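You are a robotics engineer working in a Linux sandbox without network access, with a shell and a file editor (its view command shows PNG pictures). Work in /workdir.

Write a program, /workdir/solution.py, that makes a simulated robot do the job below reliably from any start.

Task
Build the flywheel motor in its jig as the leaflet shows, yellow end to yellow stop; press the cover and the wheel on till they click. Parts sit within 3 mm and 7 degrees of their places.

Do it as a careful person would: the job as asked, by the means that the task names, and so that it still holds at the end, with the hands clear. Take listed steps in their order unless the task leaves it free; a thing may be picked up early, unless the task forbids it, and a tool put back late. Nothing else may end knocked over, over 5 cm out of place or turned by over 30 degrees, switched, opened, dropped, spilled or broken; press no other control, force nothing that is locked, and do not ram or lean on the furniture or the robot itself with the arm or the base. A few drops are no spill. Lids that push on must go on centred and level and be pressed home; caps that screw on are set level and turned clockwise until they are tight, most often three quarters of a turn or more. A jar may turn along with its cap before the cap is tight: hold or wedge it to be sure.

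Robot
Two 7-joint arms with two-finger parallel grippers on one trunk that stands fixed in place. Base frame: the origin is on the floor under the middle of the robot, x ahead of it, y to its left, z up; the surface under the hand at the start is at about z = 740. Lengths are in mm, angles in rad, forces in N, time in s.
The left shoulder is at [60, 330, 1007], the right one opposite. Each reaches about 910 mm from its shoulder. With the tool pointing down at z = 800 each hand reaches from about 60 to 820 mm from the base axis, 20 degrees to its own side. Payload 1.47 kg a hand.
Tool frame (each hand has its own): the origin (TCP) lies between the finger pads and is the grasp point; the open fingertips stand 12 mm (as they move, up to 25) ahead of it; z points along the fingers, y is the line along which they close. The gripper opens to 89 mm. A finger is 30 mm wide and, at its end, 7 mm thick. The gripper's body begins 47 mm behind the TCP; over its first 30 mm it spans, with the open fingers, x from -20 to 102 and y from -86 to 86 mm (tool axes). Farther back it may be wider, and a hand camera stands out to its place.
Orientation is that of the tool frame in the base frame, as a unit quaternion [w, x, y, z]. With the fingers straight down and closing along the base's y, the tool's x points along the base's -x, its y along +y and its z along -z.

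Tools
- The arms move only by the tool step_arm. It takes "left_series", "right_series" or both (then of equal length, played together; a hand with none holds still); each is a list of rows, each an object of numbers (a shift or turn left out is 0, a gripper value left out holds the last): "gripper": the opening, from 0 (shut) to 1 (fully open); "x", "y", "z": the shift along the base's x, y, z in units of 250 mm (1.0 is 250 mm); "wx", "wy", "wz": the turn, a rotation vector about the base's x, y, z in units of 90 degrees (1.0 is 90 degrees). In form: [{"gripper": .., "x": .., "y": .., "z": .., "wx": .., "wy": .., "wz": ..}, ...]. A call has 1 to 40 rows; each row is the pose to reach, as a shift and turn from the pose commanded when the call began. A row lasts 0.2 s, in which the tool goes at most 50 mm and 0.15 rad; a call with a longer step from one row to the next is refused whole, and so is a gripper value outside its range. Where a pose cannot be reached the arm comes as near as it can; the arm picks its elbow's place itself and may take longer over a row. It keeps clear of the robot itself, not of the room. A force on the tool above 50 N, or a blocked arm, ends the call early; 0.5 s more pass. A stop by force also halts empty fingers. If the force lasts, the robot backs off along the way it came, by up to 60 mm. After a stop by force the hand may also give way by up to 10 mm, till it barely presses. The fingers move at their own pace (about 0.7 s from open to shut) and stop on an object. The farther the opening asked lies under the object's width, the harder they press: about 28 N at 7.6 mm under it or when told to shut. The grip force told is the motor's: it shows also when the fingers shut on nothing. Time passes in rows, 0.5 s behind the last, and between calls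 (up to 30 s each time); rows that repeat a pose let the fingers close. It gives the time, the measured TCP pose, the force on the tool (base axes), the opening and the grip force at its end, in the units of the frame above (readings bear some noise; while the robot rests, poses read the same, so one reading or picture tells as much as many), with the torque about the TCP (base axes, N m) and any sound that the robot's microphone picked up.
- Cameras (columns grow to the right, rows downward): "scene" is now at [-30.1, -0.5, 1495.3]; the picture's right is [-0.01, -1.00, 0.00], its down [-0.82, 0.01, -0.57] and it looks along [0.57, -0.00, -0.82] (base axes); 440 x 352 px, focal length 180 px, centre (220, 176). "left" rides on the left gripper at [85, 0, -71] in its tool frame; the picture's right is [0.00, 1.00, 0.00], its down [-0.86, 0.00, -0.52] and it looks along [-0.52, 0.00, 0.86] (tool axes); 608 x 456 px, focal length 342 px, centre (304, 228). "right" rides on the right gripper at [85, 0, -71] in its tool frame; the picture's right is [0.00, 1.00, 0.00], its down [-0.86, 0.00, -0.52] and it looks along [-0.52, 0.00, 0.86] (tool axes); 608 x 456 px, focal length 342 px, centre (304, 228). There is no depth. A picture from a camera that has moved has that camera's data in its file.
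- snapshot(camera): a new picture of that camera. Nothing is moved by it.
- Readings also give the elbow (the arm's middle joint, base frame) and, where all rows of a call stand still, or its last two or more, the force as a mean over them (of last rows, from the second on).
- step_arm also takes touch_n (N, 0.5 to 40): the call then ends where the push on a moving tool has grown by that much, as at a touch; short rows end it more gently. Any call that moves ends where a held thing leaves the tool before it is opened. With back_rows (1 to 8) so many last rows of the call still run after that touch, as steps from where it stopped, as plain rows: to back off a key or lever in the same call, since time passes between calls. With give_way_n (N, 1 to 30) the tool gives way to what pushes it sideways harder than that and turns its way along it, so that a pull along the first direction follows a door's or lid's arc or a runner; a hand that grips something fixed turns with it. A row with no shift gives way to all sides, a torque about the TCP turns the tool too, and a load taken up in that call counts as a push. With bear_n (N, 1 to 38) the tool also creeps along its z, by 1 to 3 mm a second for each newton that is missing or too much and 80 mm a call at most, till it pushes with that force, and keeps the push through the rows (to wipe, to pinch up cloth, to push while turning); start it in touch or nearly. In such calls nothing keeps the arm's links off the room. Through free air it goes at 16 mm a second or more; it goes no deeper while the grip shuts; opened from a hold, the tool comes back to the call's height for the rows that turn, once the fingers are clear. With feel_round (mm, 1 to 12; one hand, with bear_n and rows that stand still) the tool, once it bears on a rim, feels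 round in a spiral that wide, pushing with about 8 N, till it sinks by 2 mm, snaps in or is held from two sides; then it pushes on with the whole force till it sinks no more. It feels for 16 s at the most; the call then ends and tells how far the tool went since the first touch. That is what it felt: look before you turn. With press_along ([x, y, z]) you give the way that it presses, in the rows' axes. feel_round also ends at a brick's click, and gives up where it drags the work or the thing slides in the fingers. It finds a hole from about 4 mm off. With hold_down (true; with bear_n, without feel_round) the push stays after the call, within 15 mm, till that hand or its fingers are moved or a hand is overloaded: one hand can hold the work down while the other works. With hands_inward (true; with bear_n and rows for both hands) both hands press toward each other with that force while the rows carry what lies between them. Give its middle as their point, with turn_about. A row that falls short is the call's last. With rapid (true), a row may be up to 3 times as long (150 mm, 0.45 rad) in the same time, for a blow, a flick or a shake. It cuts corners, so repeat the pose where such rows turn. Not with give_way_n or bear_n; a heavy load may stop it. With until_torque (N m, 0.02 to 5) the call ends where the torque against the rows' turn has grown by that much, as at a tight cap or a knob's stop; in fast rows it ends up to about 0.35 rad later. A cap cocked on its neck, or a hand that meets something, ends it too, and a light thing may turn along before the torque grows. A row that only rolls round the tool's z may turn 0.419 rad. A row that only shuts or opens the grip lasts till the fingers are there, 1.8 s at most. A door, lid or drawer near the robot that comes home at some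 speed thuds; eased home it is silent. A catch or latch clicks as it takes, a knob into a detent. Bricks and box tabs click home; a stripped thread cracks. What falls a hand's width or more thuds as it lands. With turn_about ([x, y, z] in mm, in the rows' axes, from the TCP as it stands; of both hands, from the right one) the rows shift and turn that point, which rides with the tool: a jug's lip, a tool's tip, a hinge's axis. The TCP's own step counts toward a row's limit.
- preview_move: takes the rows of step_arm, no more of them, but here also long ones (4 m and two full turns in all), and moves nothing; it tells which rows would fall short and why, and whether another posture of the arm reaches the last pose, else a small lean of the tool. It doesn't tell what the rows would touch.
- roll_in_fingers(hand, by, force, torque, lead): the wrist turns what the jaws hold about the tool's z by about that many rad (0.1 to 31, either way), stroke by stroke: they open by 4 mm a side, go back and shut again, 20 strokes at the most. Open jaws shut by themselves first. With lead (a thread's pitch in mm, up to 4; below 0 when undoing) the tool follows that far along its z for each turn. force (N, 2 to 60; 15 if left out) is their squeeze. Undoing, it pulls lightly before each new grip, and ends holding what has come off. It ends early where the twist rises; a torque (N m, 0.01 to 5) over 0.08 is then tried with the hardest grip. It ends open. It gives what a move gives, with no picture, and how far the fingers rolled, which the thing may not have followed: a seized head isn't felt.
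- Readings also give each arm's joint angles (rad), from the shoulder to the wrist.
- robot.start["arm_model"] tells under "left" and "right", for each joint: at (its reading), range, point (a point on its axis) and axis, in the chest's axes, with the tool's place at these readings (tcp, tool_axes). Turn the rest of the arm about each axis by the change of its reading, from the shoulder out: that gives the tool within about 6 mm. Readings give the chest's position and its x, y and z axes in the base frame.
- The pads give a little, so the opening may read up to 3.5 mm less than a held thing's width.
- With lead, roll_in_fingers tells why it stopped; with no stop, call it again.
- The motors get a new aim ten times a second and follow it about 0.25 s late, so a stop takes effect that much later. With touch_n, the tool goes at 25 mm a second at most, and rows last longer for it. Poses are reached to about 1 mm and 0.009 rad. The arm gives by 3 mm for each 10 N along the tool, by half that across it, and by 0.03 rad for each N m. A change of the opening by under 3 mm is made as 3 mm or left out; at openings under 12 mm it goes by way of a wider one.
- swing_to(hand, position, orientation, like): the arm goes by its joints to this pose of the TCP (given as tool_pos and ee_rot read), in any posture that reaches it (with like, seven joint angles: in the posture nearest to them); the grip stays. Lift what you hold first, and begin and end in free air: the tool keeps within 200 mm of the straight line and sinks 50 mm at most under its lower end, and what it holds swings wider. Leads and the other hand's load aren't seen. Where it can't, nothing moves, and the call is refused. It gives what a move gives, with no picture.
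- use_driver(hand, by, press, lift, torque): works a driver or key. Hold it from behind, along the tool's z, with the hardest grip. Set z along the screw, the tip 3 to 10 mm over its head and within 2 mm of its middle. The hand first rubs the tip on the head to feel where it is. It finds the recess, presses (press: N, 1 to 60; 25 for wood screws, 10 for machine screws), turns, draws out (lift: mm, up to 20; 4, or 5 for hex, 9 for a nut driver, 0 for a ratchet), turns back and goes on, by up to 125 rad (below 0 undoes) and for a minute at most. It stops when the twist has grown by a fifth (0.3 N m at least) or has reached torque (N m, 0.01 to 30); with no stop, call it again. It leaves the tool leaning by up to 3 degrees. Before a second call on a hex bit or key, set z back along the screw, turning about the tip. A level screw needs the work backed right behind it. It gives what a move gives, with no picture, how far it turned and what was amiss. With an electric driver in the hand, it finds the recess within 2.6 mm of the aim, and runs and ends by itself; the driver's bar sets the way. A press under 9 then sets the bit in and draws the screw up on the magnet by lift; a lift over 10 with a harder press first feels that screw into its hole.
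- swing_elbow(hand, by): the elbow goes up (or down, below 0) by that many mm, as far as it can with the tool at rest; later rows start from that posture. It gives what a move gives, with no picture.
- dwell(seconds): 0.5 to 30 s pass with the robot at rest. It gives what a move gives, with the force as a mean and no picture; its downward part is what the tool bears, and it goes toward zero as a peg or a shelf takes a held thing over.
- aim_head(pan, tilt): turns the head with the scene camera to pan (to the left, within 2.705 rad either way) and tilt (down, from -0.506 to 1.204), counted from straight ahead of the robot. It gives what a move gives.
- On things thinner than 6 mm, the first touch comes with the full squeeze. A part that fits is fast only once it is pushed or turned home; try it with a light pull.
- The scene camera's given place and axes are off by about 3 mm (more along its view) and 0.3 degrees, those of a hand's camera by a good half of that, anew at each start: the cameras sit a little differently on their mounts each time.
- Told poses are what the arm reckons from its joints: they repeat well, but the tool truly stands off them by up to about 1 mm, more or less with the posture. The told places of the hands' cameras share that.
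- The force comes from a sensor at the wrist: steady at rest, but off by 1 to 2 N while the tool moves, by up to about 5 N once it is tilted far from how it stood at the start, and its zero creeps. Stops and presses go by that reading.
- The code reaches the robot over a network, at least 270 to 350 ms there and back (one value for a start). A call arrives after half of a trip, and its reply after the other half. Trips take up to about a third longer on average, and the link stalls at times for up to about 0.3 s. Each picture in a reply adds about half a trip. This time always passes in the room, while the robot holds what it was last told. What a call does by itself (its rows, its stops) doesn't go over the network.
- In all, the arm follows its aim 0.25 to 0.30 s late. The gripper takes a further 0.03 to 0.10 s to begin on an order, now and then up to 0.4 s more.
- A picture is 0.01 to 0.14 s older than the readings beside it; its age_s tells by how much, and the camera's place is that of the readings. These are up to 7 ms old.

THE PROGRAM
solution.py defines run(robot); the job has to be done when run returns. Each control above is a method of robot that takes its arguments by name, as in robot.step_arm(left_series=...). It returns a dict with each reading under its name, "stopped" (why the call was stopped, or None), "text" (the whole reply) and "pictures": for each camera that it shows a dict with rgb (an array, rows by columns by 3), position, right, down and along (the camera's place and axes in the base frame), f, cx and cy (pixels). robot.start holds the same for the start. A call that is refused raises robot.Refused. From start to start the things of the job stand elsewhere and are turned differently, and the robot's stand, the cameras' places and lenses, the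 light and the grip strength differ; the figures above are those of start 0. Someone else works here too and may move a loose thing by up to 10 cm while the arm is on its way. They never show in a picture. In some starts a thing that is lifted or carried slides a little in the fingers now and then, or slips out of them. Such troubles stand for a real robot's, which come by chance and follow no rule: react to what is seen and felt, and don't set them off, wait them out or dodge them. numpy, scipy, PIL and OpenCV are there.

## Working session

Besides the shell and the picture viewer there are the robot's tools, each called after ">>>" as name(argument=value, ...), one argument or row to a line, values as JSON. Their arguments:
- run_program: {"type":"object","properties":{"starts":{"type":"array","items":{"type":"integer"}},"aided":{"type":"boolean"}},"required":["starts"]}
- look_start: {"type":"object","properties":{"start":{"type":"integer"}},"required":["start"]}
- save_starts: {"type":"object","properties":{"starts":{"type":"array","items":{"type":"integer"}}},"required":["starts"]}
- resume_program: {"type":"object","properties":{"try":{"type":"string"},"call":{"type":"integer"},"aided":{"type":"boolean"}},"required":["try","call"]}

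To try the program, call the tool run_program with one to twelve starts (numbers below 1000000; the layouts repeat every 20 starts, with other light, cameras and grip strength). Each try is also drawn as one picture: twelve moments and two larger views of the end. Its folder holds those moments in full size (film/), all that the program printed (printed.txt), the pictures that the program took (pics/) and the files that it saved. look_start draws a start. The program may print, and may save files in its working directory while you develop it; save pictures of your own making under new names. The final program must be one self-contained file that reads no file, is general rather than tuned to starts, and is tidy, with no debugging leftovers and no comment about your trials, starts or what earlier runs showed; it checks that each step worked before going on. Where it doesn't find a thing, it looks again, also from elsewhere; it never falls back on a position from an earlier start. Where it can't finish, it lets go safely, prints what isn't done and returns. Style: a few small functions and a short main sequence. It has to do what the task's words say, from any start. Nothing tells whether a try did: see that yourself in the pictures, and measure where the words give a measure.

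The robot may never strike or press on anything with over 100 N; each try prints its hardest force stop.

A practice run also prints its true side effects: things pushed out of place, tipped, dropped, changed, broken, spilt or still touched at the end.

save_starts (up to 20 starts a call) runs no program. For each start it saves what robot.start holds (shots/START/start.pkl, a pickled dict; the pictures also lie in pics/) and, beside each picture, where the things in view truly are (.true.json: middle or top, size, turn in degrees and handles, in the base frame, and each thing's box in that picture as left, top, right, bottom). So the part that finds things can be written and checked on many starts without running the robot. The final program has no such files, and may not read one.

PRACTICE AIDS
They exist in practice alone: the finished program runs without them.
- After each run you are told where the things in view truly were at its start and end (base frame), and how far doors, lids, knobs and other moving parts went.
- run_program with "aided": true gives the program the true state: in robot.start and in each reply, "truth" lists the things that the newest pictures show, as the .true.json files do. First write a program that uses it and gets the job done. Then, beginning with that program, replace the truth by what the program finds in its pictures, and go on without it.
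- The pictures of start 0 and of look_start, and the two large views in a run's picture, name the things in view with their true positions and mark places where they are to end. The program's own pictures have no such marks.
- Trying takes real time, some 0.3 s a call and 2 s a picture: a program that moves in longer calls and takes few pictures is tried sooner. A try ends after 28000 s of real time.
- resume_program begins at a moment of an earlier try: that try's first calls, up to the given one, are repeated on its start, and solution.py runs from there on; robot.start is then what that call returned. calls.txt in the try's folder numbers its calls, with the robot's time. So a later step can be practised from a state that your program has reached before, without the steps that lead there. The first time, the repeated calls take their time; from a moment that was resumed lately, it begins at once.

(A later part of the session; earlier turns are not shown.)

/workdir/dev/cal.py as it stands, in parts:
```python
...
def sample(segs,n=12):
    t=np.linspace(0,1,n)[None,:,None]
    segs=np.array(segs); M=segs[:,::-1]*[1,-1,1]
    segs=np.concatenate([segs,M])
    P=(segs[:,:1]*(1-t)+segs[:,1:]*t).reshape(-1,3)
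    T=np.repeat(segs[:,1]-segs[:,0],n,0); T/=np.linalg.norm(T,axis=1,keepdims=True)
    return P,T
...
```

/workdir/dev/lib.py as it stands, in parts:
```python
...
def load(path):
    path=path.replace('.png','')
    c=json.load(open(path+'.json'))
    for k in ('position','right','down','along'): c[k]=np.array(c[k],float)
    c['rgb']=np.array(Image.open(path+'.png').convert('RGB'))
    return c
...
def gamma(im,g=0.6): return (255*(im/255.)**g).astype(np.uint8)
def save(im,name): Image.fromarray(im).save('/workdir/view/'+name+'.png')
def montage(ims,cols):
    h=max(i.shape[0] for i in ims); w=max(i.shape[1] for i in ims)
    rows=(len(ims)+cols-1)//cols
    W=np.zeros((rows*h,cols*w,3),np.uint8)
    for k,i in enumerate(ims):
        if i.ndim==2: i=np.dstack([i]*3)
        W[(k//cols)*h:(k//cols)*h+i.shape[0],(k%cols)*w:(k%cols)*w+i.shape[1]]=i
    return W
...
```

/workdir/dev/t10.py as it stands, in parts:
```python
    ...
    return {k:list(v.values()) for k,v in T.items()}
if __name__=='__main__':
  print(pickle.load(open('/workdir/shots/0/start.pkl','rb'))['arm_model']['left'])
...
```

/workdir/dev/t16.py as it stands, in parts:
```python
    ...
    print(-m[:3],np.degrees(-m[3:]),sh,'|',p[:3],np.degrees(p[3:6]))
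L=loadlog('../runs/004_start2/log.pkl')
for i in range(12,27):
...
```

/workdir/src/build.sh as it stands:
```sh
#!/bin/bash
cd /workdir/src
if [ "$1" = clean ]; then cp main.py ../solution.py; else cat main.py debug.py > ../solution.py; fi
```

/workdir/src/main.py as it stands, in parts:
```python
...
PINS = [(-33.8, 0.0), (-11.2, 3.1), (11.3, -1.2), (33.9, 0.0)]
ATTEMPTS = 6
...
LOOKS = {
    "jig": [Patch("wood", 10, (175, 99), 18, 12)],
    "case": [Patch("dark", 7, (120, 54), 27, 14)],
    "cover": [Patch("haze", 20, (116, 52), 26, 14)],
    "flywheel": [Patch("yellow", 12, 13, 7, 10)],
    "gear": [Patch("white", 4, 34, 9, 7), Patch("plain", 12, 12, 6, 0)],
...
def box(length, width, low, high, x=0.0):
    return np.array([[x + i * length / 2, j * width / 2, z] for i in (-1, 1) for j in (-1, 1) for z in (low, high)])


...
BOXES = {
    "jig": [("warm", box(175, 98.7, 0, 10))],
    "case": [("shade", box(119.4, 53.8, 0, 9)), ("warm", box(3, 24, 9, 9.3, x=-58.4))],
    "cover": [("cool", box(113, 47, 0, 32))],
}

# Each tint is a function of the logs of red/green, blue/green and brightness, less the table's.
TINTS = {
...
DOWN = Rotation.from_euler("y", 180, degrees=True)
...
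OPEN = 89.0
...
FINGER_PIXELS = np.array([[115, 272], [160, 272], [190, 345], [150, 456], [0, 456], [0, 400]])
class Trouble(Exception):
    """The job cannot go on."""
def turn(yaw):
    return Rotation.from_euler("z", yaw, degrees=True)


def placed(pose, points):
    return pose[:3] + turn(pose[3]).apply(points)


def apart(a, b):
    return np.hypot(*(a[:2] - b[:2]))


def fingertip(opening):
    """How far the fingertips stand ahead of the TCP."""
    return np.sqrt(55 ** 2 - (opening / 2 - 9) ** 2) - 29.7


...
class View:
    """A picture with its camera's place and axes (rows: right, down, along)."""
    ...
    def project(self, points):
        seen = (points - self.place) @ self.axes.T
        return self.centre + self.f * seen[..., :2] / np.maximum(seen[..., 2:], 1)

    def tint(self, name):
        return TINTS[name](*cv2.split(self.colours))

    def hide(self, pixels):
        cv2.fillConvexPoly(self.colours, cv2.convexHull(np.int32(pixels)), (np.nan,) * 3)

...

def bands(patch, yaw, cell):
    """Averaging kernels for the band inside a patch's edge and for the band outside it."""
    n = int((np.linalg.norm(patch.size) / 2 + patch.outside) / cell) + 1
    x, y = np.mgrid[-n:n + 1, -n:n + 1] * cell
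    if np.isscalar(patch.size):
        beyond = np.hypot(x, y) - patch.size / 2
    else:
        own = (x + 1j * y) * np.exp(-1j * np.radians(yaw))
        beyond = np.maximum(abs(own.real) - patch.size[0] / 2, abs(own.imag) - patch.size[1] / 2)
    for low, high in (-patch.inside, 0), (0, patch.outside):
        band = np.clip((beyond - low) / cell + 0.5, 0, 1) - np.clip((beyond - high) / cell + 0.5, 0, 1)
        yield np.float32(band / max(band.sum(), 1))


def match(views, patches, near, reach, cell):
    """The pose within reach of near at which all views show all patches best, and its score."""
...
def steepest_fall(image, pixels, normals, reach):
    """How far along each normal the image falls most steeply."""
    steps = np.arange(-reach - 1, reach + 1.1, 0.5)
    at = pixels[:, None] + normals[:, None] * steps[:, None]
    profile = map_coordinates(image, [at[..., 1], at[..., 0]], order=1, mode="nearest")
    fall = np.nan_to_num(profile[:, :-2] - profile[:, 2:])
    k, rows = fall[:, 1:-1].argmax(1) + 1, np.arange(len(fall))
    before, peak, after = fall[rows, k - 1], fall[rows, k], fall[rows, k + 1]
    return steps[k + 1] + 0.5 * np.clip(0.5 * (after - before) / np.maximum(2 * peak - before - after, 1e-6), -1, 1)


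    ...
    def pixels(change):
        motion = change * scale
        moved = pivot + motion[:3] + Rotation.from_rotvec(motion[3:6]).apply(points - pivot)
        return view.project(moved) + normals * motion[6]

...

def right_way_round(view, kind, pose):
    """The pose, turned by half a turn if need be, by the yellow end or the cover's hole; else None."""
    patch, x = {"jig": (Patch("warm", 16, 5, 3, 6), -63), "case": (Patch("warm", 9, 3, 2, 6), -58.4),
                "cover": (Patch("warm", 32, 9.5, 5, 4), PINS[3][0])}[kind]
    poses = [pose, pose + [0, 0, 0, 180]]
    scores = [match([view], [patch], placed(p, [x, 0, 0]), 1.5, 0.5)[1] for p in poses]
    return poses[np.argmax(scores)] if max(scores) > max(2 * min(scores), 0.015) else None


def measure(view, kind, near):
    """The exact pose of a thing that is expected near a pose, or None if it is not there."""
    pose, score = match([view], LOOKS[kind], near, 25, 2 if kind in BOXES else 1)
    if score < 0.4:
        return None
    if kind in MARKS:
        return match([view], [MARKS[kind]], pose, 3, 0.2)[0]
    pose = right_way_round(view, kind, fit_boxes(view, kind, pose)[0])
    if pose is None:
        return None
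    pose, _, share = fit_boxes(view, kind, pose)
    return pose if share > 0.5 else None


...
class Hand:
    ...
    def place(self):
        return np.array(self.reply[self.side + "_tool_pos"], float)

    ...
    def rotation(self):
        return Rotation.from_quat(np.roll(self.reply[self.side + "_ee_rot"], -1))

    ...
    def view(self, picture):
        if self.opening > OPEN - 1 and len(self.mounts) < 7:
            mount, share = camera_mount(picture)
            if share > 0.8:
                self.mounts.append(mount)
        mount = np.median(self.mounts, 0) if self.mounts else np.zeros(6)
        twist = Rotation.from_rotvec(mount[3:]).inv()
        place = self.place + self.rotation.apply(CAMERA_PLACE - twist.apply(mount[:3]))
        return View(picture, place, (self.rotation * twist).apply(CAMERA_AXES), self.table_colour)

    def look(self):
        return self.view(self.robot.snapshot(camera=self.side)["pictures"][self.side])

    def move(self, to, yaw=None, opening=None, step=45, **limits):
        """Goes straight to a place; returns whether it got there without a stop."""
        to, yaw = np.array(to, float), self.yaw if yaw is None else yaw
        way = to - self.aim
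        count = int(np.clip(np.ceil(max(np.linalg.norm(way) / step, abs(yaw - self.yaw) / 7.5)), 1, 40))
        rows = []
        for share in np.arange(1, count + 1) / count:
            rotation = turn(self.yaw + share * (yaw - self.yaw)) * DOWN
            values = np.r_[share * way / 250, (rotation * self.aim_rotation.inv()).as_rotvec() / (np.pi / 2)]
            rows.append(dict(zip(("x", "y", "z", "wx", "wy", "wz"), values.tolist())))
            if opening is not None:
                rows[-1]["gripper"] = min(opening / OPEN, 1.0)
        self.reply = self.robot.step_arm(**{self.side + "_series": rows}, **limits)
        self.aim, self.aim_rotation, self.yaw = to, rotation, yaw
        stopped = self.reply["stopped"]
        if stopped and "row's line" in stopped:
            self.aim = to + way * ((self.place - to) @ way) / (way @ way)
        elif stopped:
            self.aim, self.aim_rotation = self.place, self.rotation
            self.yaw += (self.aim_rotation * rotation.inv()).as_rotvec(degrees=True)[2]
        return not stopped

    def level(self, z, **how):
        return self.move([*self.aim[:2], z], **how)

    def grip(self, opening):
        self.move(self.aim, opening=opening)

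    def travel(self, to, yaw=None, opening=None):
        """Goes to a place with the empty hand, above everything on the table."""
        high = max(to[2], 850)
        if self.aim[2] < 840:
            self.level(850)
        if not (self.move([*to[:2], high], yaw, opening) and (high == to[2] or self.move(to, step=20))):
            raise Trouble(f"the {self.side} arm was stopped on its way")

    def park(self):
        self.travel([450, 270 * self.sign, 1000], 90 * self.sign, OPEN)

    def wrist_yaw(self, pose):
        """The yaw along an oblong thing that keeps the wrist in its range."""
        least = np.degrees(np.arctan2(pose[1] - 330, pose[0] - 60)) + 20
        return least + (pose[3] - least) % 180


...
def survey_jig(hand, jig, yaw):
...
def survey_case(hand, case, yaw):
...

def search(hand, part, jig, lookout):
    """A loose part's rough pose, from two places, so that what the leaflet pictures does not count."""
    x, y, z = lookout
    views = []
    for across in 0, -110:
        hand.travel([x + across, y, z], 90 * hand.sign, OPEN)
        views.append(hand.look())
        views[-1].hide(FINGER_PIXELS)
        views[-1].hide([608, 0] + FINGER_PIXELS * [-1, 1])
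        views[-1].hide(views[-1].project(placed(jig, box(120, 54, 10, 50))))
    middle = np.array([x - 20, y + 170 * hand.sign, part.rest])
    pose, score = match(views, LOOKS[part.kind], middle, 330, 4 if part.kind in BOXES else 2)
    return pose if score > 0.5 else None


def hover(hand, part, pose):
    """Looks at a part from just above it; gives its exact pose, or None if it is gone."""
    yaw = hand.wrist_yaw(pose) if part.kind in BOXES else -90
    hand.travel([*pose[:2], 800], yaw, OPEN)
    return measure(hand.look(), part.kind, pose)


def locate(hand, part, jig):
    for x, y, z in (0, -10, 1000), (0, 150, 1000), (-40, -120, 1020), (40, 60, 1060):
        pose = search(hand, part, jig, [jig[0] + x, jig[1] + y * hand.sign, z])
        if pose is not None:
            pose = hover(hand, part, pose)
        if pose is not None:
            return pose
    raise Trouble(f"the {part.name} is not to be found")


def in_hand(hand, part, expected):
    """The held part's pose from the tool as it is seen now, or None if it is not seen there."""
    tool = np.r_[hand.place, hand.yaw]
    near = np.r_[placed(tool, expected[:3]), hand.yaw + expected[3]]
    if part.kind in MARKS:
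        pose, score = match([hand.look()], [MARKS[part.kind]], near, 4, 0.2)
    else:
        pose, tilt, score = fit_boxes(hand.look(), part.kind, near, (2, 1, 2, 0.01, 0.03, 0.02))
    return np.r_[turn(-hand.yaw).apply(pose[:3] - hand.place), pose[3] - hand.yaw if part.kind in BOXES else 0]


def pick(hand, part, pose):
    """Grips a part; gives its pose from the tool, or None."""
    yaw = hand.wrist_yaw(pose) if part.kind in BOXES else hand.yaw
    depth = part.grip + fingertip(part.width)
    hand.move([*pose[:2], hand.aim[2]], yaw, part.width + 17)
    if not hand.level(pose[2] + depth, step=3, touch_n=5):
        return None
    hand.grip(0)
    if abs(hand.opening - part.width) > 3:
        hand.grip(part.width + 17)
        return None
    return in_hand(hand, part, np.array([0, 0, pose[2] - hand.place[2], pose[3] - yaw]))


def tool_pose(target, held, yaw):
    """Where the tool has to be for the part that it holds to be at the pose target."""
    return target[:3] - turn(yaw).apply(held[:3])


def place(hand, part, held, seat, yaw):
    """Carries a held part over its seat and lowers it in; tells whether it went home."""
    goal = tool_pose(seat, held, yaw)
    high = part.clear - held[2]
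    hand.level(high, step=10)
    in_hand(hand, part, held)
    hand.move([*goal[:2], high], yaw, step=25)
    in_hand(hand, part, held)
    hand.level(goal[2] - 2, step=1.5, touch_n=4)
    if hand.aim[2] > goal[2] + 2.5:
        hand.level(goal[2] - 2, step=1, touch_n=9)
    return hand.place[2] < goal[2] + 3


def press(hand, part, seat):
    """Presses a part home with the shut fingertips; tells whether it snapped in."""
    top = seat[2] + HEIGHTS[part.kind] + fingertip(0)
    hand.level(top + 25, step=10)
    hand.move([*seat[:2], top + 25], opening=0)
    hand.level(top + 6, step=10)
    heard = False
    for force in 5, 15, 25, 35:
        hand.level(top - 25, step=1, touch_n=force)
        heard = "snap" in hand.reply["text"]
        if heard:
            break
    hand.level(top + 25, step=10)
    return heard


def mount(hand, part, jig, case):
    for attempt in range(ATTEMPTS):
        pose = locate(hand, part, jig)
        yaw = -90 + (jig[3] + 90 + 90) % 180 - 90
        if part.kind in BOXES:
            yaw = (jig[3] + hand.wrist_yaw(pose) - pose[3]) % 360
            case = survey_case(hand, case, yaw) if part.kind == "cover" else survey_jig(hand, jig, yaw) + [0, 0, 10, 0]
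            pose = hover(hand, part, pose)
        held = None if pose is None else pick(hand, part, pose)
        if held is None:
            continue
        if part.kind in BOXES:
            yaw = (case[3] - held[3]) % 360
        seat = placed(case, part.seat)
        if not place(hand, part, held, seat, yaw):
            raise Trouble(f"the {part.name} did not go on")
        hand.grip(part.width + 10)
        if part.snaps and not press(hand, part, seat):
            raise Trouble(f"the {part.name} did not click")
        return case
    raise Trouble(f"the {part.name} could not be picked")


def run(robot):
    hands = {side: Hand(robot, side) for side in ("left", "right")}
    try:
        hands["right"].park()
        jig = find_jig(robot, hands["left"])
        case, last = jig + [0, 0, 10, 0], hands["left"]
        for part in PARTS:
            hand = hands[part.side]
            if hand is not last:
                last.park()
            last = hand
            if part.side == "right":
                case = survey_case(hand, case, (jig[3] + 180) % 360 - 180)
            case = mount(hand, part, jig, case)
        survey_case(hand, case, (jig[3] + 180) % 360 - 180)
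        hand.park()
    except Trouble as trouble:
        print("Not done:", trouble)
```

```bash
cd /workdir/dev; cat > lg.py <<'E'
import sys; sys.path.insert(0,'/workdir/src')
from lib import *
import main as S, glob
np.set_printoptions(precision=2,suppress=True,linewidth=200)
def log(run):
    L=pickle.load(open(glob.glob(f'/workdir/runs/{run}*')[0]+'/log.pkl' if '_' not in run else f'/workdir/runs/{run}/log.pkl','rb'))
    for c in L: c['rgb']=cv2.imdecode(c['png'],1)
    return L
def view(c): return S.View(c,c['place'],c['axes'],c['table'])
def label(c,i,g=0.7):
    im=gamma(c['rgb'],g).copy(); cv2.putText(im,f"{i} {c['tag'][:34]}",(5,20),0,0.7,(255,0,0),2); return im
if __name__=='__main__':
    L=log(sys.argv[1]); idx=[int(a) for a in sys.argv[2:]] or range(len(L))
    if len(idx)>9: save(cv2.resize(montage([label(L[i],i) for i in idx],6),None,fx=0.5,fy=0.5,interpolation=cv2.INTER_AREA),'a')
    else: save(cv2.resize(montage([label(L[i],i) for i in idx],3),None,fx=0.75,fy=0.75,interpolation=cv2.INTER_AREA),'a')
E
python lg.py 010_start0 1 2 3 4 7 10; python - <<'E'
import pickle,numpy as np
for i in range(20):
    s=pickle.load(open(f'/workdir/shots/{i}/start.pkl','rb')); print(i,s['left_tool_pos'],s['left_elbow'],s['right_tool_pos'],s['right_elbow'])
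E
```

```text
0 [447.5, 117.3, 1059.0] [77.1, 329.9, 1303.9] [389.5, -250.0, 1072.8] [49.0, -496.9, 1253.0]
1 [443.2, 132.5, 1050.0] [75.0, 348.1, 1304.0] [383.3, -259.1, 1077.9] [46.0, -505.9, 1247.1]
2 [449.2, 110.0, 994.6] [82.1, 315.9, 1304.0] [427.8, -338.0, 1034.6] [27.0, -482.9, 1260.0]
3 [429.0, 172.9, 1004.9] [48.0, 357.2, 1303.3] [625.6, -224.9, 986.7] [225.0, -372.1, 1250.9]
4 [437.4, 151.3, 1036.9] [58.0, 346.9, 1304.1] [525.0, -197.9, 983.7] [173.9, -439.1, 1258.8]
5 [397.1, 238.4, 1047.4] [-2.0, 394.1, 1291.1] [374.5, -113.9, 1076.4] [35.0, -372.0, 1301.1]
6 [439.2, 147.0, 1036.1] [60.9, 345.2, 1304.1] [441.1, -220.5, 1004.7] [117.0, -497.9, 1245.9]
7 [489.1, 214.4, 999.3] [139.1, 457.1, 1265.0] [417.6, -199.9, 1063.7] [78.0, -456.0, 1275.9]
8 [428.4, 174.5, 1018.7] [45.0, 359.0, 1303.0] [439.6, -144.3, 1064.4] [97.0, -399.0, 1294.1]
9 [388.5, 48.6, 1087.9] [63.0, 323.0, 1305.0] [426.7, -337.6, 1012.0] [31.9, -498.0, 1251.2]
10 [429.9, 170.3, 996.8] [49.9, 354.1, 1303.9] [453.0, -230.6, 987.4] [116.9, -494.0, 1249.0]
11 [437.5, 151.6, 1052.0] [58.2, 347.8, 1304.1] [432.1, -166.7, 1069.2] [90.9, -422.9, 1288.1]
12 [560.7, 227.9, 990.4] [202.0, 458.1, 1234.9] [586.7, -307.4, 1002.1] [202.0, -487.0, 1215.8]
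13 [529.9, 201.4, 991.1] [123.1, 315.1, 1297.0] [417.3, -200.3, 1065.2] [78.1, -456.0, 1275.9]
14 [370.6, 127.4, 1078.8] [44.1, 401.2, 1296.0] [411.5, -211.5, 1072.5] [71.9, -465.0, 1272.1]
15 [445.0, 127.3, 984.5] [77.1, 329.9, 1304.0] [529.7, -300.7, 1010.4] [133.1, -457.9, 1265.9]
16 [452.7, 95.5, 1032.1] [85.9, 312.9, 1303.1] [406.7, -273.0, 1087.9] [67.0, -511.0, 1243.1]
17 [446.4, 123.0, 1052.1] [74.1, 332.0, 1304.0] [417.8, -332.5, 1010.8] [18.0, -183.0, 1262.1]
18 [441.5, 138.2, 996.4] [70.0, 337.0, 1304.0] [417.0, -200.8, 1070.6] [76.8, -456.0, 1275.9]
19 [446.8, 120.4, 1025.2] [76.0, 330.0, 1303.9] [375.3, -270.9, 1082.5] [37.9, -513.0, 1241.0]
```

View /workdir/view/a.png

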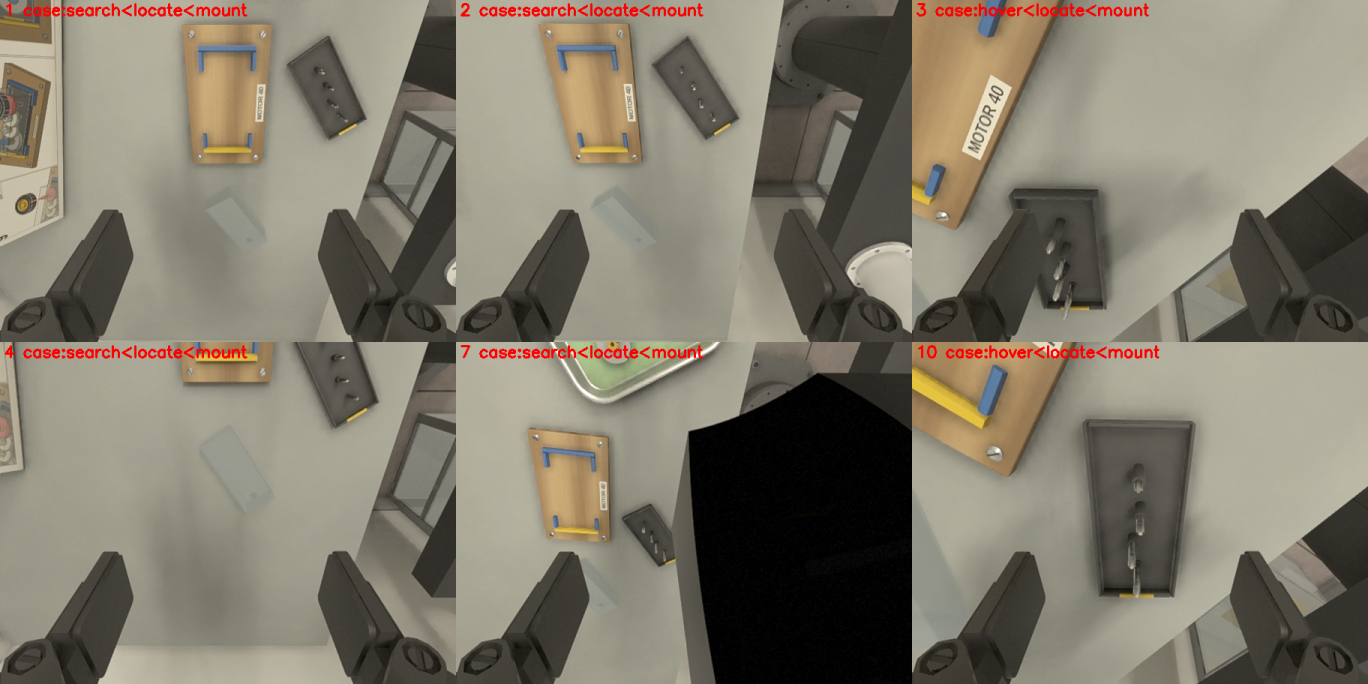

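```bash
cd /workdir/src; python - <<'E'
s=open('main.py').read()
a=s.index('def right_way_round'); b=s.index('def measure(')
s=s[:a]+'''def right_way_round(view, kind, pose):
    """The pose, turned round if its yellow end or its hole says so; None if that is unclear."""
    x, z, half_width = ENDS[kind]
    spot = np.mgrid[x - 1:x + 1:3j, -half_width:half_width:15j, z:z:1j].reshape(3, -1).T
    warm, poses, contrasts = view.tint("warm"), [pose, pose + [0, 0, 0, 180]], []
    for trial in poses:
        before, on, behind = (sample(warm, view.project(placed(trial, spot + [dx, 0, 0]))).mean() for dx in (-9, 0, 9))
        contrasts.append(on - (before + behind) / 2)
    return poses[np.argmax(contrasts)] if np.ptp(contrasts) > 0.025 else None


'''+s[b:]
s=s.replace('''# Each tint is a function''','''# Where the yellow stop, the yellow end and the cover's hole are: x, height and half the width.
ENDS = {"jig": (-63, 16, 20), "case": (-58.4, 9, 10), "cover": (PINS[3][0], 32, 3)}

# Each tint is a function''')
s=s.replace('''def bands(patch''','''def sample(image, pixels):
    return map_coordinates(image, [pixels[..., 1], pixels[..., 0]], order=1, mode="nearest")


def bands(patch''')
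s=s.replace('''    at = pixels[:, None] + normals[:, None] * steps[:, None]
    profile = map_coordinates(image, [at[..., 1], at[..., 0]], order=1, mode="nearest")
''','''    profile = sample(image, pixels[:, None] + normals[:, None] * steps[:, None])
''')
s=s.replace("if share > 0.8:\n                self.mounts","if share > 0.9:\n                self.mounts")
s=s.replace("self.travel([450, 270 * self.sign, 1000], 90 * self.sign, OPEN)","self.travel([420, 300 * self.sign, 1180], 45 * self.sign, OPEN)")
a=s.index('def search('); b=s.index('def hover(')
s=s[:a]+'''def search(hand, part, jig):
    """A loose part's rough pose. Two views must agree, so that what the leaflet pictures does not count."""
    for dx, dy, z in (0, 0, 1000), (0, 150, 1000), (-40, -70, 1000), (60, 80, 1040):
        x, y = jig[0] + dx, max(jig[1] * hand.sign + dy, -100) * hand.sign
        views = []
        for back in 0, 100:
            hand.travel([x - back, y, z], 90 * hand.sign, OPEN)
            views.append(hand.look())
            views[-1].hide(FINGER_PIXELS)
            views[-1].hide([608, 0] + FINGER_PIXELS * [-1, 1])
            views[-1].hide(views[-1].project(placed(jig, box(120, 54, 10, 50))))
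        middle = np.array([x - 30, y + 170 * hand.sign, part.rest])
        pose, score = match(views, LOOKS[part.kind], middle, 330, 4 if part.kind in BOXES else 2)
        if score > 0.5:
            return pose
    raise Trouble(f"the {part.name} is not to be found")


'''+s[b:]
a=s.index('def locate('); b=s.index('def in_hand(')
s=s[:a]+s[b:]
s=s.replace('''        pose = locate(hand, part, jig)
''','''        pose = hover(hand, part, search(hand, part, jig))
        if pose is None:
            continue
''')
open('main.py','w').write(s)
E
./build.sh; sed -i 's/truly, at/&/' /dev/null
```

```text
sed: couldn't edit /dev/null: not a regular file
```

>>> run_program(
  starts=[2],
  aided=true,
)

```text
start 2: the program crashed; ended at 64 s after 32 calls; force stops 0; side effects: none; picture: runs/011_start2/film.png
truly, at the start (base frame, mm): motor case middle [579.0, 129.0, 755.0], turned 26.0 degrees; flywheel middle [440.0, -279.0, 751.0], turned -71.0 degrees; double gear middle [461.0, -335.0, 750.0], turned -31.0 degrees; double gear middle [376.0, -303.0, 750.0], turned 9.0 degrees; drive gear middle [477.0, -393.0, 757.0], turned 49.0 degrees; collar middle [393.0, -355.0, 750.0], turned -71.0 degrees; motor cover middle [400.0, 77.0, 756.0], turned -21.0 degrees; road wheel middle [413.0, -411.0, 751.0], turned -71.0 degrees; gear tray middle [428.0, -346.0, 748.0], turned -71.0 degrees; leaflet middle [761.0, -206.0, 873.0], turned -104.0 degrees
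truly, at the end (base frame, mm): motor case middle [544.0, 128.0, 755.0], turned 38.0 degrees; flywheel middle [440.0, -279.0, 751.0], turned -71.0 degrees; double gear middle [461.0, -335.0, 750.0], turned -31.0 degrees; double gear middle [376.0, -303.0, 750.0], turned 9.0 degrees; drive gear middle [477.0, -393.0, 757.0], turned 49.0 degrees; collar middle [393.0, -355.0, 750.0], turned -71.0 degrees; motor cover middle [400.0, 77.0, 756.0], turned -21.0 degrees; road wheel middle [413.0, -411.0, 751.0], turned -71.0 degrees; leaflet middle [761.0, -206.0, 873.0], turned -104.0 degrees; gear tray middle [428.0, -346.0, 748.0], turned -71.0 degrees
4.1 q 0.4,0.5,-0.1,1.9,0.1,0.8,-2.4 el [ 255 1240]   
  look 9 case:in_hand<place<mount
      fit_boxes case [578.37 128.57 780.01  26.25] 0.196 0.695
      in_hand case [ -0.49  -0.01 -24.89   0.02]
   54 l case:place<mount             to [500.1 -90.1 805. ] yaw 425.6 err [ 67.1 184.    0.5] F [-0.1, -0.4, 0.4] op 0.0 q 0.6,0.5,-0.2,1.9,0.1,0.8,-1.7 el [ 229 1238]  STOP stopped in row 6 (left hand): the held thing left the tool; the commanded pose is now the measured one 
  look 10 case:in_hand<place<mount
      fit_boxes case [568.85  95.17 779.73 421.96] 3.057 0.356
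      in_hand case [  1.84  -0.98 -25.77  -3.64]
   60 l case:level<place<mount       to [567.2  93.9 773. ] yaw 425.6 err [ 0.2  0.4 -0.2] F [-0.1, -0.3, 0.2] op 0.0 q 0.6,0.6,-0.2,1.9,0.2,0.7,-1.7 el [ 223 1226] {'touch_n': 4}  
   62 l case:grip<mount              to [567.2  93.9 773. ] yaw 425.6 err [ 0.1  0.2 -0.2] F [0.1, -0.3, 0.2] op 63.9 q 0.6,0.6,-0.2,1.9,0.2,0.7,-1.7 el [ 223 1226]   
   64 l :level<travel<park           to [567.2  93.9 850. ] yaw 425.6 err [0.  0.4 0.7] F [0.4, -0.1, 0.4] op 63.9 q 0.6,0.4,-0.2,1.8,0.1,0.9,-1.6 el [ 241 1252]   
Traceback (most recent call last):
  File "solution.py", line 563, in run
    try: _run0(robot)
         ~~~~~^^^^^^^
  File "solution.py", line 516, in run
    last.park()
    ~~~~~~~~~^^
  File "solution.py", line 359, in park
    self.travel([420, 300 * self.sign, 1180], 45 * self.sign, OPEN)
    ~~~~~~~~~~~^^^^^^^^^^^^^^^^^^^^^^^^^^^^^^^^^^^^^^^^^^^^^^^^^^^^
  File "solution.py", line 355, in travel
    if not (self.move([*to[:2], high], yaw, opening) and (high == to[2] or self.move(to, step=20))):
            ~~~~~~~~~^^^^^^^^^^^^^^^^^^^^^^^^^^^^^^^
  File "solution.py", line 544, in _move
    ok = _move0(self, to, yaw, opening, step, **kw); r = self.reply; k = self.side + '_'
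  File "solution.py", line 334, in move
    self.reply = self.robot.step_arm(**{self.side + "_series": rows}, **limits)
                 ~~~~~~~~~~~~~~~~~~~^^^^^^^^^^^^^^^^^^^^^^^^^^^^^^^^^^^^^^^^^^^
Refused: row 1 steps farther than a row can; nothing moved
```

```bash
cd /workdir; grep -v camera_mount runs/011_start2/printed.txt | cut -c1-230 | head -60; cd dev; python lg.py 011_start2 3 4 5 7 8 9
```

```text
    2 r :travel<park                 to [ 420 -300 1180] yaw -45.0 err [-0.1  0.6  0.1] F [0.1, 0.0, 0.8] op 88.7 q 1.0,-0.4,-0.6,1.7,-0.2,1.7,-2.0 el [-417 1291]   
      match wood [490. -88. 740.  90.] 0.658
    6 l :travel<survey_jig<find_jig  to [ 490. -108.  850.] yaw 90.0 err [ 0.2 -0.2  0.5] F [0.2, -0.2, 0.4] op 88.7 q 0.8,0.6,0.0,1.5,-0.0,1.0,-0.8 el [ 183 1219]   
  look 0 :survey_jig<find_jig
      match wood [500. -92. 740.  90.] 0.81
      fit_boxes jig [499.57 -90.31 740.    90.25] 0.0 1.0
      fit_boxes jig [499.57 -90.3  740.   270.25] 0.0 1.0
    8 l case:travel<search<mount     to [ 499.6  -90.3 1000. ] yaw 90.0 err [0.1 0.3 0.9] F [0.0, -0.3, 0.2] op 88.7 q 0.7,0.5,0.1,1.3,-0.0,1.4,-0.8 el [ 208 1243]   
  look 1 case:search<mount
   10 l case:travel<search<mount     to [ 399.6  -90.3 1000. ] yaw 90.0 err [0.6 0.6 0.1] F [0.4, -0.2, -0.1] op 88.7 q 0.8,0.2,0.1,1.7,-0.0,1.3,-0.7 el [ 244 1281]   
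  look 2 case:search<mount
      match dark [257.57 -80.3  740.    90.  ] 0.35
   14 l case:travel<search<mount     to [ 499.6   59.7 1000. ] yaw 90.0 err [-0.6 -0.4  0. ] F [-0.5, -0.5, -0.1] op 88.7 q 0.6,0.1,-0.0,1.8,0.0,1.2,-1.0 el [ 281 1290]   
  look 3 case:search<mount
   16 l case:travel<search<mount     to [ 399.6   59.7 1000. ] yaw 90.0 err [-0.3  0.3  0.2] F [0.4, -0.1, 0.6] op 88.7 q 0.6,-0.1,0.0,2.1,0.0,1.2,-0.9 el [ 321 1304]   
  look 4 case:search<mount
      match dark [577.58 129.7  740.    25.  ] 0.775
   20 l case:travel<hover<mount      to [577.6 129.7 850. ] yaw 25.0 err [ 0.2  0.3 -0.3] F [0.2, -0.3, 0.5] op 88.7 q 0.5,0.4,-0.1,1.8,0.1,0.9,-2.4 el [ 261 1254]   
   21 l case:travel<hover<mount      to [577.6 129.7 800. ] yaw 25.0 err [-0.2  0.2  0. ] F [0.2, -0.2, 0.1] op 88.7 q 0.4,0.5,-0.1,1.9,0.1,0.8,-2.4 el [ 254 1240]   
  look 5 case:hover<mount
      match dark [581.58 129.7  740.    25.  ] 0.703
      fit_boxes case [578.76 128.62 740.    26.16] 0.0 0.752
      fit_boxes case [578.76 128.62 740.    26.15] 0.0 0.745
   24 l case:level<travel<survey_jig to [577.6 129.7 850. ] yaw 25.0 err [0.3 0.2 0. ] F [0.1, -0.3, 0.1] op 88.7 q 0.4,0.4,-0.1,1.8,0.0,0.9,-2.4 el [ 263 1254]   
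   31 l case:travel<survey_jig<mount to [499.5 -70.3 850. ] yaw 270.3 err [ 0.2 -0.3  0.6] F [0.2, 0.1, -0.1] op 88.7 q 1.3,0.7,-0.7,1.6,0.5,1.0,2.0 el [ 135 1214]   
  look 6 case:survey_jig<mount
      match wood [499.57 -90.3  740.    90.  ] 0.771
      fit_boxes jig [500.05 -89.67 740.    90.23] 0.0 0.785
      fit_boxes jig [500.05 -89.63 740.   270.23] 0.0 0.798
   40 l case:travel<hover<mount      to [578.8 128.6 850. ] yaw 26.2 err [-0.5  0.3 -0.4] F [0.3, -0.4, 0.2] op 88.7 q 0.4,0.4,-0.1,1.8,0.0,0.9,-2.3 el [ 263 1254]   
   41 l case:travel<hover<mount      to [578.8 128.6 800. ] yaw 26.2 err [-0.4 -0.   0.3] F [0.2, -0.1, 0.2] op 88.7 q 0.4,0.5,-0.1,1.9,0.0,0.8,-2.3 el [ 256 1239]   
  look 7 case:hover<mount
      match dark [580.76 128.62 740.    25.  ] 0.652
      fit_boxes case [578.88 128.66 740.    26.23] 0.0 0.724
      fit_boxes case [578.88 128.66 740.    26.22] 0.0 0.722
   44 l case:pick<mount              to [578.9 128.7 800. ] yaw 26.2 err [-0.5  0.   0.5] F [0.1, 0.0, 0.1] op 70.7 q 0.4,0.5,-0.1,1.9,0.0,0.8,-2.3 el [ 256 1239]   
   47 l case:level<pick<mount        to [578.9 128.7 763.8] yaw 26.2 err [0.5 0.5 0.1] F [0.0, -0.3, 0.3] op 70.7 q 0.4,0.6,-0.1,1.9,0.1,0.7,-2.4 el [ 247 1225] {'touch_n': 5}  
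   49 l case:grip<pick<mount         to [578.9 128.7 763.8] yaw 26.2 err [0.5 0.4 0.5] F [0.0, -0.2, 0.3] op 54.1 q 0.4,0.6,-0.1,1.9,0.1,0.7,-2.4 el [ 247 1225]   
  look 8 case:in_hand<pick<mount
      fit_boxes case [578.98 128.88 739.34  26.24] 0.21 0.69
      in_hand case [ -0.47  -0.01 -24.96   0.02]
   52 l case:level<place<mount       to [578.9 128.7 805. ] yaw 26.2 err [-0.1  0.1 -0.1] F [0.0, -0.1, -0.2] op 54.1 q 0.4,0.5,-0.1,1.9,0.1,0.8,-2.4 el [ 255 1240]   
  look 9 case:in_hand<place<mount
      fit_boxes case [578.37 128.57 780.01  26.25] 0.196 0.695
      in_hand case [ -0.49  -0.01 -24.89   0.02]
   54 l case:place<mount             to [500.1 -90.1 805. ] yaw 425.6 err [ 67.1 184.    0.5] F [-0.1, -0.4, 0.4] op 0.0 q 0.6,0.5,-0.2,1.9,0.1,0.8,-1.7 el [ 229 1238]  STOP stopped in row 6 (left hand): the held thing left the to
  look 10 case:in_hand<place<mount
      fit_boxes case [568.85  95.17 779.73 421.96] 3.057 0.356
      in_hand case [  1.84  -0.98 -25.77  -3.64]
   60 l case:level<place<mount       to [567.2  93.9 773. ] yaw 425.6 err [ 0.2  0.4 -0.2] F [-0.1, -0.3, 0.2] op 0.0 q 0.6,0.6,-0.2,1.9,0.2,0.7,-1.7 el [ 223 1226] {'touch_n': 4}  
   62 l case:grip<mount              to [567.2  93.9 773. ] yaw 425.6 err [ 0.1  0.2 -0.2] F [0.1, -0.3, 0.2] op 63.9 q 0.6,0.6,-0.2,1.9,0.2,0.7,-1.7 el [ 223 1226]   
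   64 l :level<travel<park           to [567.2  93.9 850. ] yaw 425.6 err [0.  0.4 0.7] F [0.4, -0.1, 0.4] op 63.9 q 0.6,0.4,-0.2,1.8,0.1,0.9,-1.6 el [ 241 1252]   
Traceback (most recent call last):
  File "solution.py", line 563, in run
    try: _run0(robot)
         ~~~~~^^^^^^^
```

View /workdir/view/a.png

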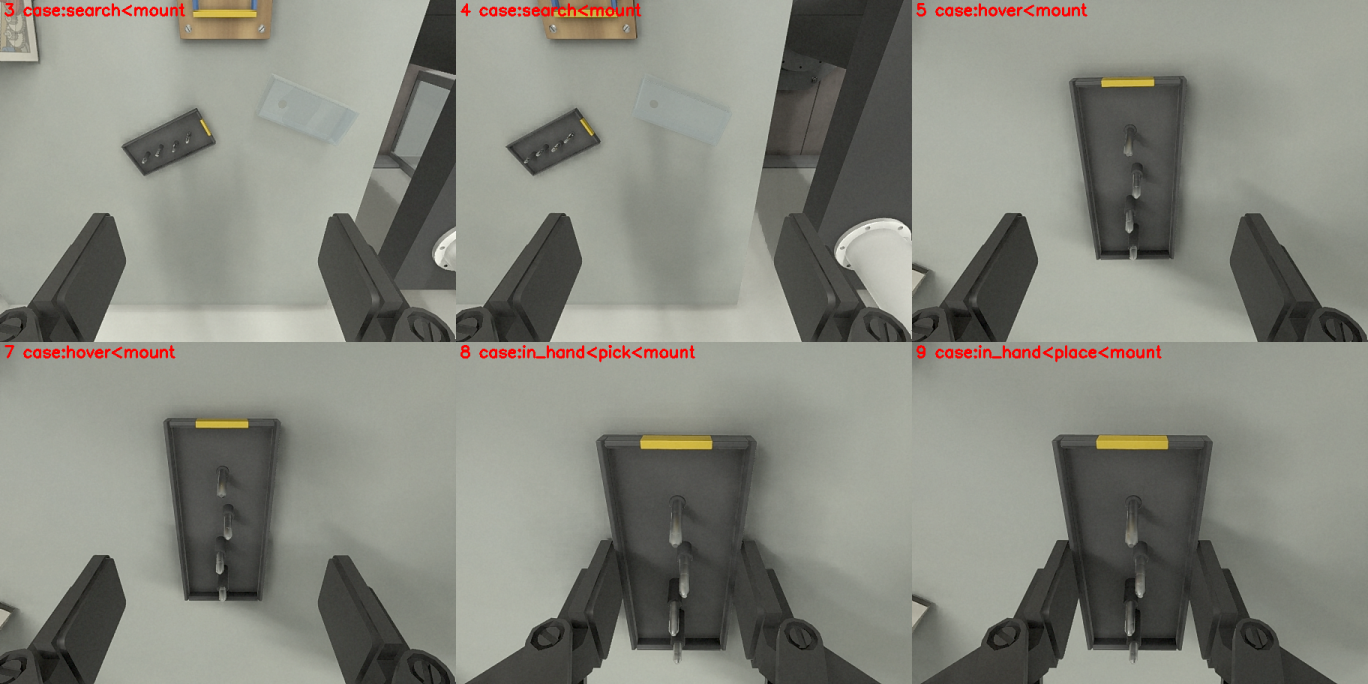

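```bash
cd /workdir/src; python - <<'E'
s=open('main.py').read()
s=s.replace('''            self.aim, self.aim_rotation = self.place, self.rotation
            self.yaw += (self.aim_rotation * rotation.inv()).as_rotvec(degrees=True)[2]
''','''            self.aim, self.aim_rotation = self.place, self.rotation
            self.yaw = self.wound((self.aim_rotation * DOWN.inv()).as_rotvec(degrees=True)[2])
''')
s=s.replace('''    def wrist_yaw(self''','''    def wound(self, yaw):
        """The same yaw, counted the way that this wrist turns."""
        return self.sign * ((self.sign * yaw + 40) % 360 - 40)

    def holds(self, part):
        return abs(self.opening - part.width) < 3

    def wrist_yaw(self''')
s=s.replace("for dx, dy, z in (0, 0, 1000), (0, 150, 1000), (-40, -70, 1000), (60, 80, 1040):","for dx, dy, z in (30, 150, 1040), (0, 0, 1040), (-40, -70, 1000), (60, 260, 1000):")
a=s.index('def pick('); b=s.index('def press(')
s=s[:a]+'''def pick(hand, part, pose):
    """Grips a part; gives its pose from the tool, or None."""
    yaw = hand.wrist_yaw(pose) if part.kind in BOXES else hand.yaw
    hand.move([*pose[:2], hand.aim[2]], yaw, part.width + 17)
    if not hand.level(pose[2] + part.grip + fingertip(part.width), step=3, touch_n=5):
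        return None
    hand.grip(0)
    if not hand.holds(part):
        hand.grip(part.width + 17)
        return None
    return in_hand(hand, part, np.array([0, 0, pose[2] - hand.place[2], pose[3] - yaw]))


def carry(hand, part, held, target):
    """Brings a held part over the pose target; gives the tool's height for it to be there."""
    yaw = hand.wound(target[3] - held[3])
    goal = target[:3] - turn(yaw).apply(held[:3])
    high = part.clear - held[2]
    if hand.aim[2] < high - 1:
        hand.level(high, step=10)
    if hand.holds(part):
        in_hand(hand, part, held)
        hand.move([*goal[:2], high], yaw, step=25)
    return goal[2]


def lower(hand, z):
    """Lowers the hand till it touches; tells whether that was at the height z."""
    hand.level(z - 2, step=1.5, touch_n=4)
    if hand.aim[2] > z + 2.5:
        hand.level(z - 2, step=1, touch_n=9)
    return hand.place[2] < z + 3


'''+s[b:]
a=s.index('def mount('); b=s.index('def run(')
s=s[:a]+'''def mount(hand, part, jig, case):
    for attempt in range(ATTEMPTS):
        pose = hover(hand, part, search(hand, part, jig))
        if pose is not None and part.kind in BOXES:
            yaw = hand.wound(jig[3] + hand.wrist_yaw(pose) - pose[3])
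            case = survey_case(hand, case, yaw) if part.kind == "cover" else survey_jig(hand, jig, yaw) + [0, 0, 10, 0]
            pose = hover(hand, part, pose)
        held = None if pose is None else pick(hand, part, pose)
        if held is None:
            continue
        origin = np.r_[placed(np.r_[hand.place, hand.yaw], held[:3]), hand.yaw + held[3]]
        seat = np.r_[placed(case, part.seat), case[3]]
        z = carry(hand, part, held, seat)
        if not hand.holds(part):
            continue
        now = in_hand(hand, part, held)
        if (part.kind in BOXES or apart(now, held) < 1) and lower(hand, z):
            hand.grip(part.width + 10)
            if part.snaps and not press(hand, part, seat[:3]):
                raise Trouble(f"the {part.name} did not click")
            return case
        z = carry(hand, part, held, origin)
        if hand.holds(part):
            lower(hand, z)
            hand.grip(part.width + 14)
    raise Trouble(f"the {part.name} did not go on")


'''+s[b:]
open('main.py','w').write(s)
E
./build.sh
```

```text
(no output)
```

>>> run_program(
  starts=[2],
  aided=true,
)

```text
start 2: the program ran to its end; ended at 92 s after 48 calls; force stops 0; side effects: none; picture: runs/012_start2/film.png
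truly, at the start (base frame, mm): motor case middle [579.0, 129.0, 755.0], turned 26.0 degrees; flywheel middle [440.0, -279.0, 751.0], turned -71.0 degrees; double gear middle [461.0, -335.0, 750.0], turned -31.0 degrees; double gear middle [376.0, -303.0, 750.0], turned 9.0 degrees; drive gear middle [477.0, -393.0, 757.0], turned 49.0 degrees; collar middle [393.0, -355.0, 750.0], turned -71.0 degrees; motor cover middle [400.0, 77.0, 756.0], turned -21.0 degrees; road wheel middle [413.0, -411.0, 751.0], turned -71.0 degrees; gear tray middle [428.0, -346.0, 748.0], turned -71.0 degrees; leaflet middle [761.0, -206.0, 873.0], turned -104.0 degrees
truly, at the end (base frame, mm): motor case middle [511.0, -61.0, 770.0], turned -124.0 degrees; flywheel middle [440.0, -279.0, 751.0], turned -71.0 degrees; double gear middle [461.0, -335.0, 750.0], turned -31.0 degrees; double gear middle [376.0, -303.0, 750.0], turned 9.0 degrees; drive gear middle [477.0, -393.0, 757.0], turned 49.0 degrees; collar middle [393.0, -355.0, 750.0], turned -71.0 degrees; motor cover middle [400.0, 77.0, 756.0], turned -21.0 degrees; road wheel middle [413.0, -411.0, 751.0], turned -71.0 degrees; gear tray middle [428.0, -346.0, 748.0], turned -71.0 degrees
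y<mount
      fit_boxes case [517.34 144.16 780.95  27.29] 0.462 0.595
      in_hand case [ -0.02   0.08 -25.65   0.08]
   67 l case:carry<mount             to [500.1 -89.1 806. ] yaw 255.7 err [ 1.  13.5  0.2] F [0.0, 0.2, 0.0] op 18.7 q 1.3,0.8,-0.7,1.6,0.6,1.0,1.7 el [ 115 1192]  STOP stopped in row 32 (left hand): the held thing left the tool; the commanded pose is now the measured one 
   68 l case:level<travel<search     to [501.1 -75.6 850. ] yaw 255.7 err [ 0.1 -0.5  0.5] F [0.3, -0.4, 0.2] op 0.0 q 1.3,0.7,-0.8,1.6,0.5,1.1,1.7 el [ 128 1208]  STOP stopped in row 1 (left hand): the held thing left the tool; the commanded pose is now the measured one 
   74 l case:travel<search<mount     to [ 529.9   60.2 1040. ] yaw 90.0 err [0.3 0.1 0. ] F [0.1, 0.1, -0.1] op 88.7 q 0.9,0.2,-0.4,1.6,0.1,1.4,-1.1 el [ 254 1281]   
  look 11 case:search<mount
   76 l case:travel<search<mount     to [ 429.9   60.2 1040. ] yaw 90.0 err [-1.1  0.7 -0.2] F [0.5, 0.0, -0.2] op 88.7 q 1.0,-0.1,-0.4,1.9,-0.0,1.3,-0.9 el [ 320 1303]   
  look 12 case:search<mount
      match dark [259.86 130.24 740.    95.  ] 0.313
   79 l case:travel<search<mount     to [ 499.9  -89.8 1040. ] yaw 90.0 err [-0.2  0.3 -1.1] F [0.2, -0.2, -0.2] op 88.7 q 1.0,0.5,-0.4,1.2,0.2,1.5,-0.9 el [ 182 1238]   
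  look 13 case:search<mount
   81 l case:travel<search<mount     to [ 399.9  -89.8 1040. ] yaw 90.0 err [-0.5  0.3 -0.1] F [0.3, 0.0, 0.2] op 88.7 q 1.2,0.2,-0.3,1.6,0.1,1.4,-0.7 el [ 233 1282]   
  look 14 case:search<mount
      match dark [253.86  40.24 740.    90.  ] 0.343
   83 l case:travel<search<mount     to [ 459.9 -100.  1000. ] yaw 90.0 err [ 0.2  0.3 -0.2] F [0.4, 0.2, -0.3] op 88.7 q 1.1,0.4,-0.3,1.4,0.1,1.3,-0.8 el [ 195 1256]   
  look 15 case:search<mount
   86 l case:travel<search<mount     to [ 359.9 -100.  1000. ] yaw 90.0 err [0.  0.2 0.3] F [0.0, 0.0, 0.1] op 88.7 q 1.2,0.2,-0.3,1.7,0.0,1.2,-0.6 el [ 243 1288]   
  look 16 case:search<mount
      match dark [253.86  14.   740.    90.  ] 0.357
   89 l case:travel<search<mount     to [ 559.9  170.2 1000. ] yaw 90.0 err [-0.6 -0.1  0.2] F [-0.6, -0.2, 0.0] op 88.7 q 0.9,0.2,-0.6,1.7,0.1,1.2,-1.4 el [ 273 1286]   
  look 17 case:search<mount
   91 l case:travel<search<mount     to [ 459.9  170.2 1000. ] yaw 90.0 err [-0.4 -0.2 -0.4] F [0.0, -0.4, -0.3] op 88.7 q 0.9,-0.2,-0.5,2.1,-0.1,1.2,-1.1 el [ 351 1303]   
  look 18 case:search<mount
      match dark [269.86 288.24 740.   105.  ] 0.118
Not done: the case is not to be found
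```

```bash
cd /workdir; grep -v camera_mount runs/012_start2/printed.txt | cut -c1-250 | grep -A22 "case:pick" | head -64; cd dev; python lg.py 012_start2 6 7 9 10 13 15
```

```text
   51 l case:pick<mount              to [517.1 143.9 800. ] yaw 27.2 err [0.5 0.2 0.5] F [0.4, -0.2, 0.1] op 70.7 q 0.6,0.3,-0.2,2.1,0.1,0.7,-2.3 el [ 262 1267]   
   55 l case:level<pick<mount        to [517.1 143.9 763.8] yaw 27.2 err [-0.1  0.2  0.3] F [0.0, -0.1, 0.4] op 70.7 q 0.5,0.4,-0.1,2.2,0.1,0.6,-2.4 el [ 252 1254] {'touch_n': 5}  
   57 l case:grip<pick<mount         to [517.1 143.9 763.8] yaw 27.2 err [ 0.2 -0.1  0.7] F [-0.1, 0.0, 2.9] op 54.1 q 0.5,0.4,-0.1,2.2,0.1,0.6,-2.4 el [ 252 1254]   
  look 9 case:in_hand<pick<mount
      fit_boxes case [517.3  143.86 738.54  27.38] 0.555 0.69
      in_hand case [  0.03   0.05 -25.96   0.17]
   59 l case:level<carry<mount       to [517.1 143.9 806. ] yaw 27.2 err [0.3 0.2 0.6] F [-0.1, -0.2, -0.4] op 54.1 q 0.5,0.3,-0.2,2.1,0.1,0.7,-2.3 el [ 265 1269]   
  look 10 case:in_hand<carry<mount
      fit_boxes case [517.34 144.16 780.95  27.29] 0.462 0.595
      in_hand case [ -0.02   0.08 -25.65   0.08]
   67 l case:carry<mount             to [500.1 -89.1 806. ] yaw 255.7 err [ 1.  13.5  0.2] F [0.0, 0.2, 0.0] op 18.7 q 1.3,0.8,-0.7,1.6,0.6,1.0,1.7 el [ 115 1192]  STOP stopped in row 32 (left hand): the held thing left the tool; the commanded pose i
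   68 l case:level<travel<search     to [501.1 -75.6 850. ] yaw 255.7 err [ 0.1 -0.5  0.5] F [0.3, -0.4, 0.2] op 0.0 q 1.3,0.7,-0.8,1.6,0.5,1.1,1.7 el [ 128 1208]  STOP stopped in row 1 (left hand): the held thing left the tool; the commanded pose is
   74 l case:travel<search<mount     to [ 529.9   60.2 1040. ] yaw 90.0 err [0.3 0.1 0. ] F [0.1, 0.1, -0.1] op 88.7 q 0.9,0.2,-0.4,1.6,0.1,1.4,-1.1 el [ 254 1281]   
  look 11 case:search<mount
   76 l case:travel<search<mount     to [ 429.9   60.2 1040. ] yaw 90.0 err [-1.1  0.7 -0.2] F [0.5, 0.0, -0.2] op 88.7 q 1.0,-0.1,-0.4,1.9,-0.0,1.3,-0.9 el [ 320 1303]   
  look 12 case:search<mount
      match dark [259.86 130.24 740.    95.  ] 0.313
   79 l case:travel<search<mount     to [ 499.9  -89.8 1040. ] yaw 90.0 err [-0.2  0.3 -1.1] F [0.2, -0.2, -0.2] op 88.7 q 1.0,0.5,-0.4,1.2,0.2,1.5,-0.9 el [ 182 1238]   
  look 13 case:search<mount
   81 l case:travel<search<mount     to [ 399.9  -89.8 1040. ] yaw 90.0 err [-0.5  0.3 -0.1] F [0.3, 0.0, 0.2] op 88.7 q 1.2,0.2,-0.3,1.6,0.1,1.4,-0.7 el [ 233 1282]   
  look 14 case:search<mount
      match dark [253.86  40.24 740.    90.  ] 0.343
   83 l case:travel<search<mount     to [ 459.9 -100.  1000. ] yaw 90.0 err [ 0.2  0.3 -0.2] F [0.4, 0.2, -0.3] op 88.7 q 1.1,0.4,-0.3,1.4,0.1,1.3,-0.8 el [ 195 1256]   
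```

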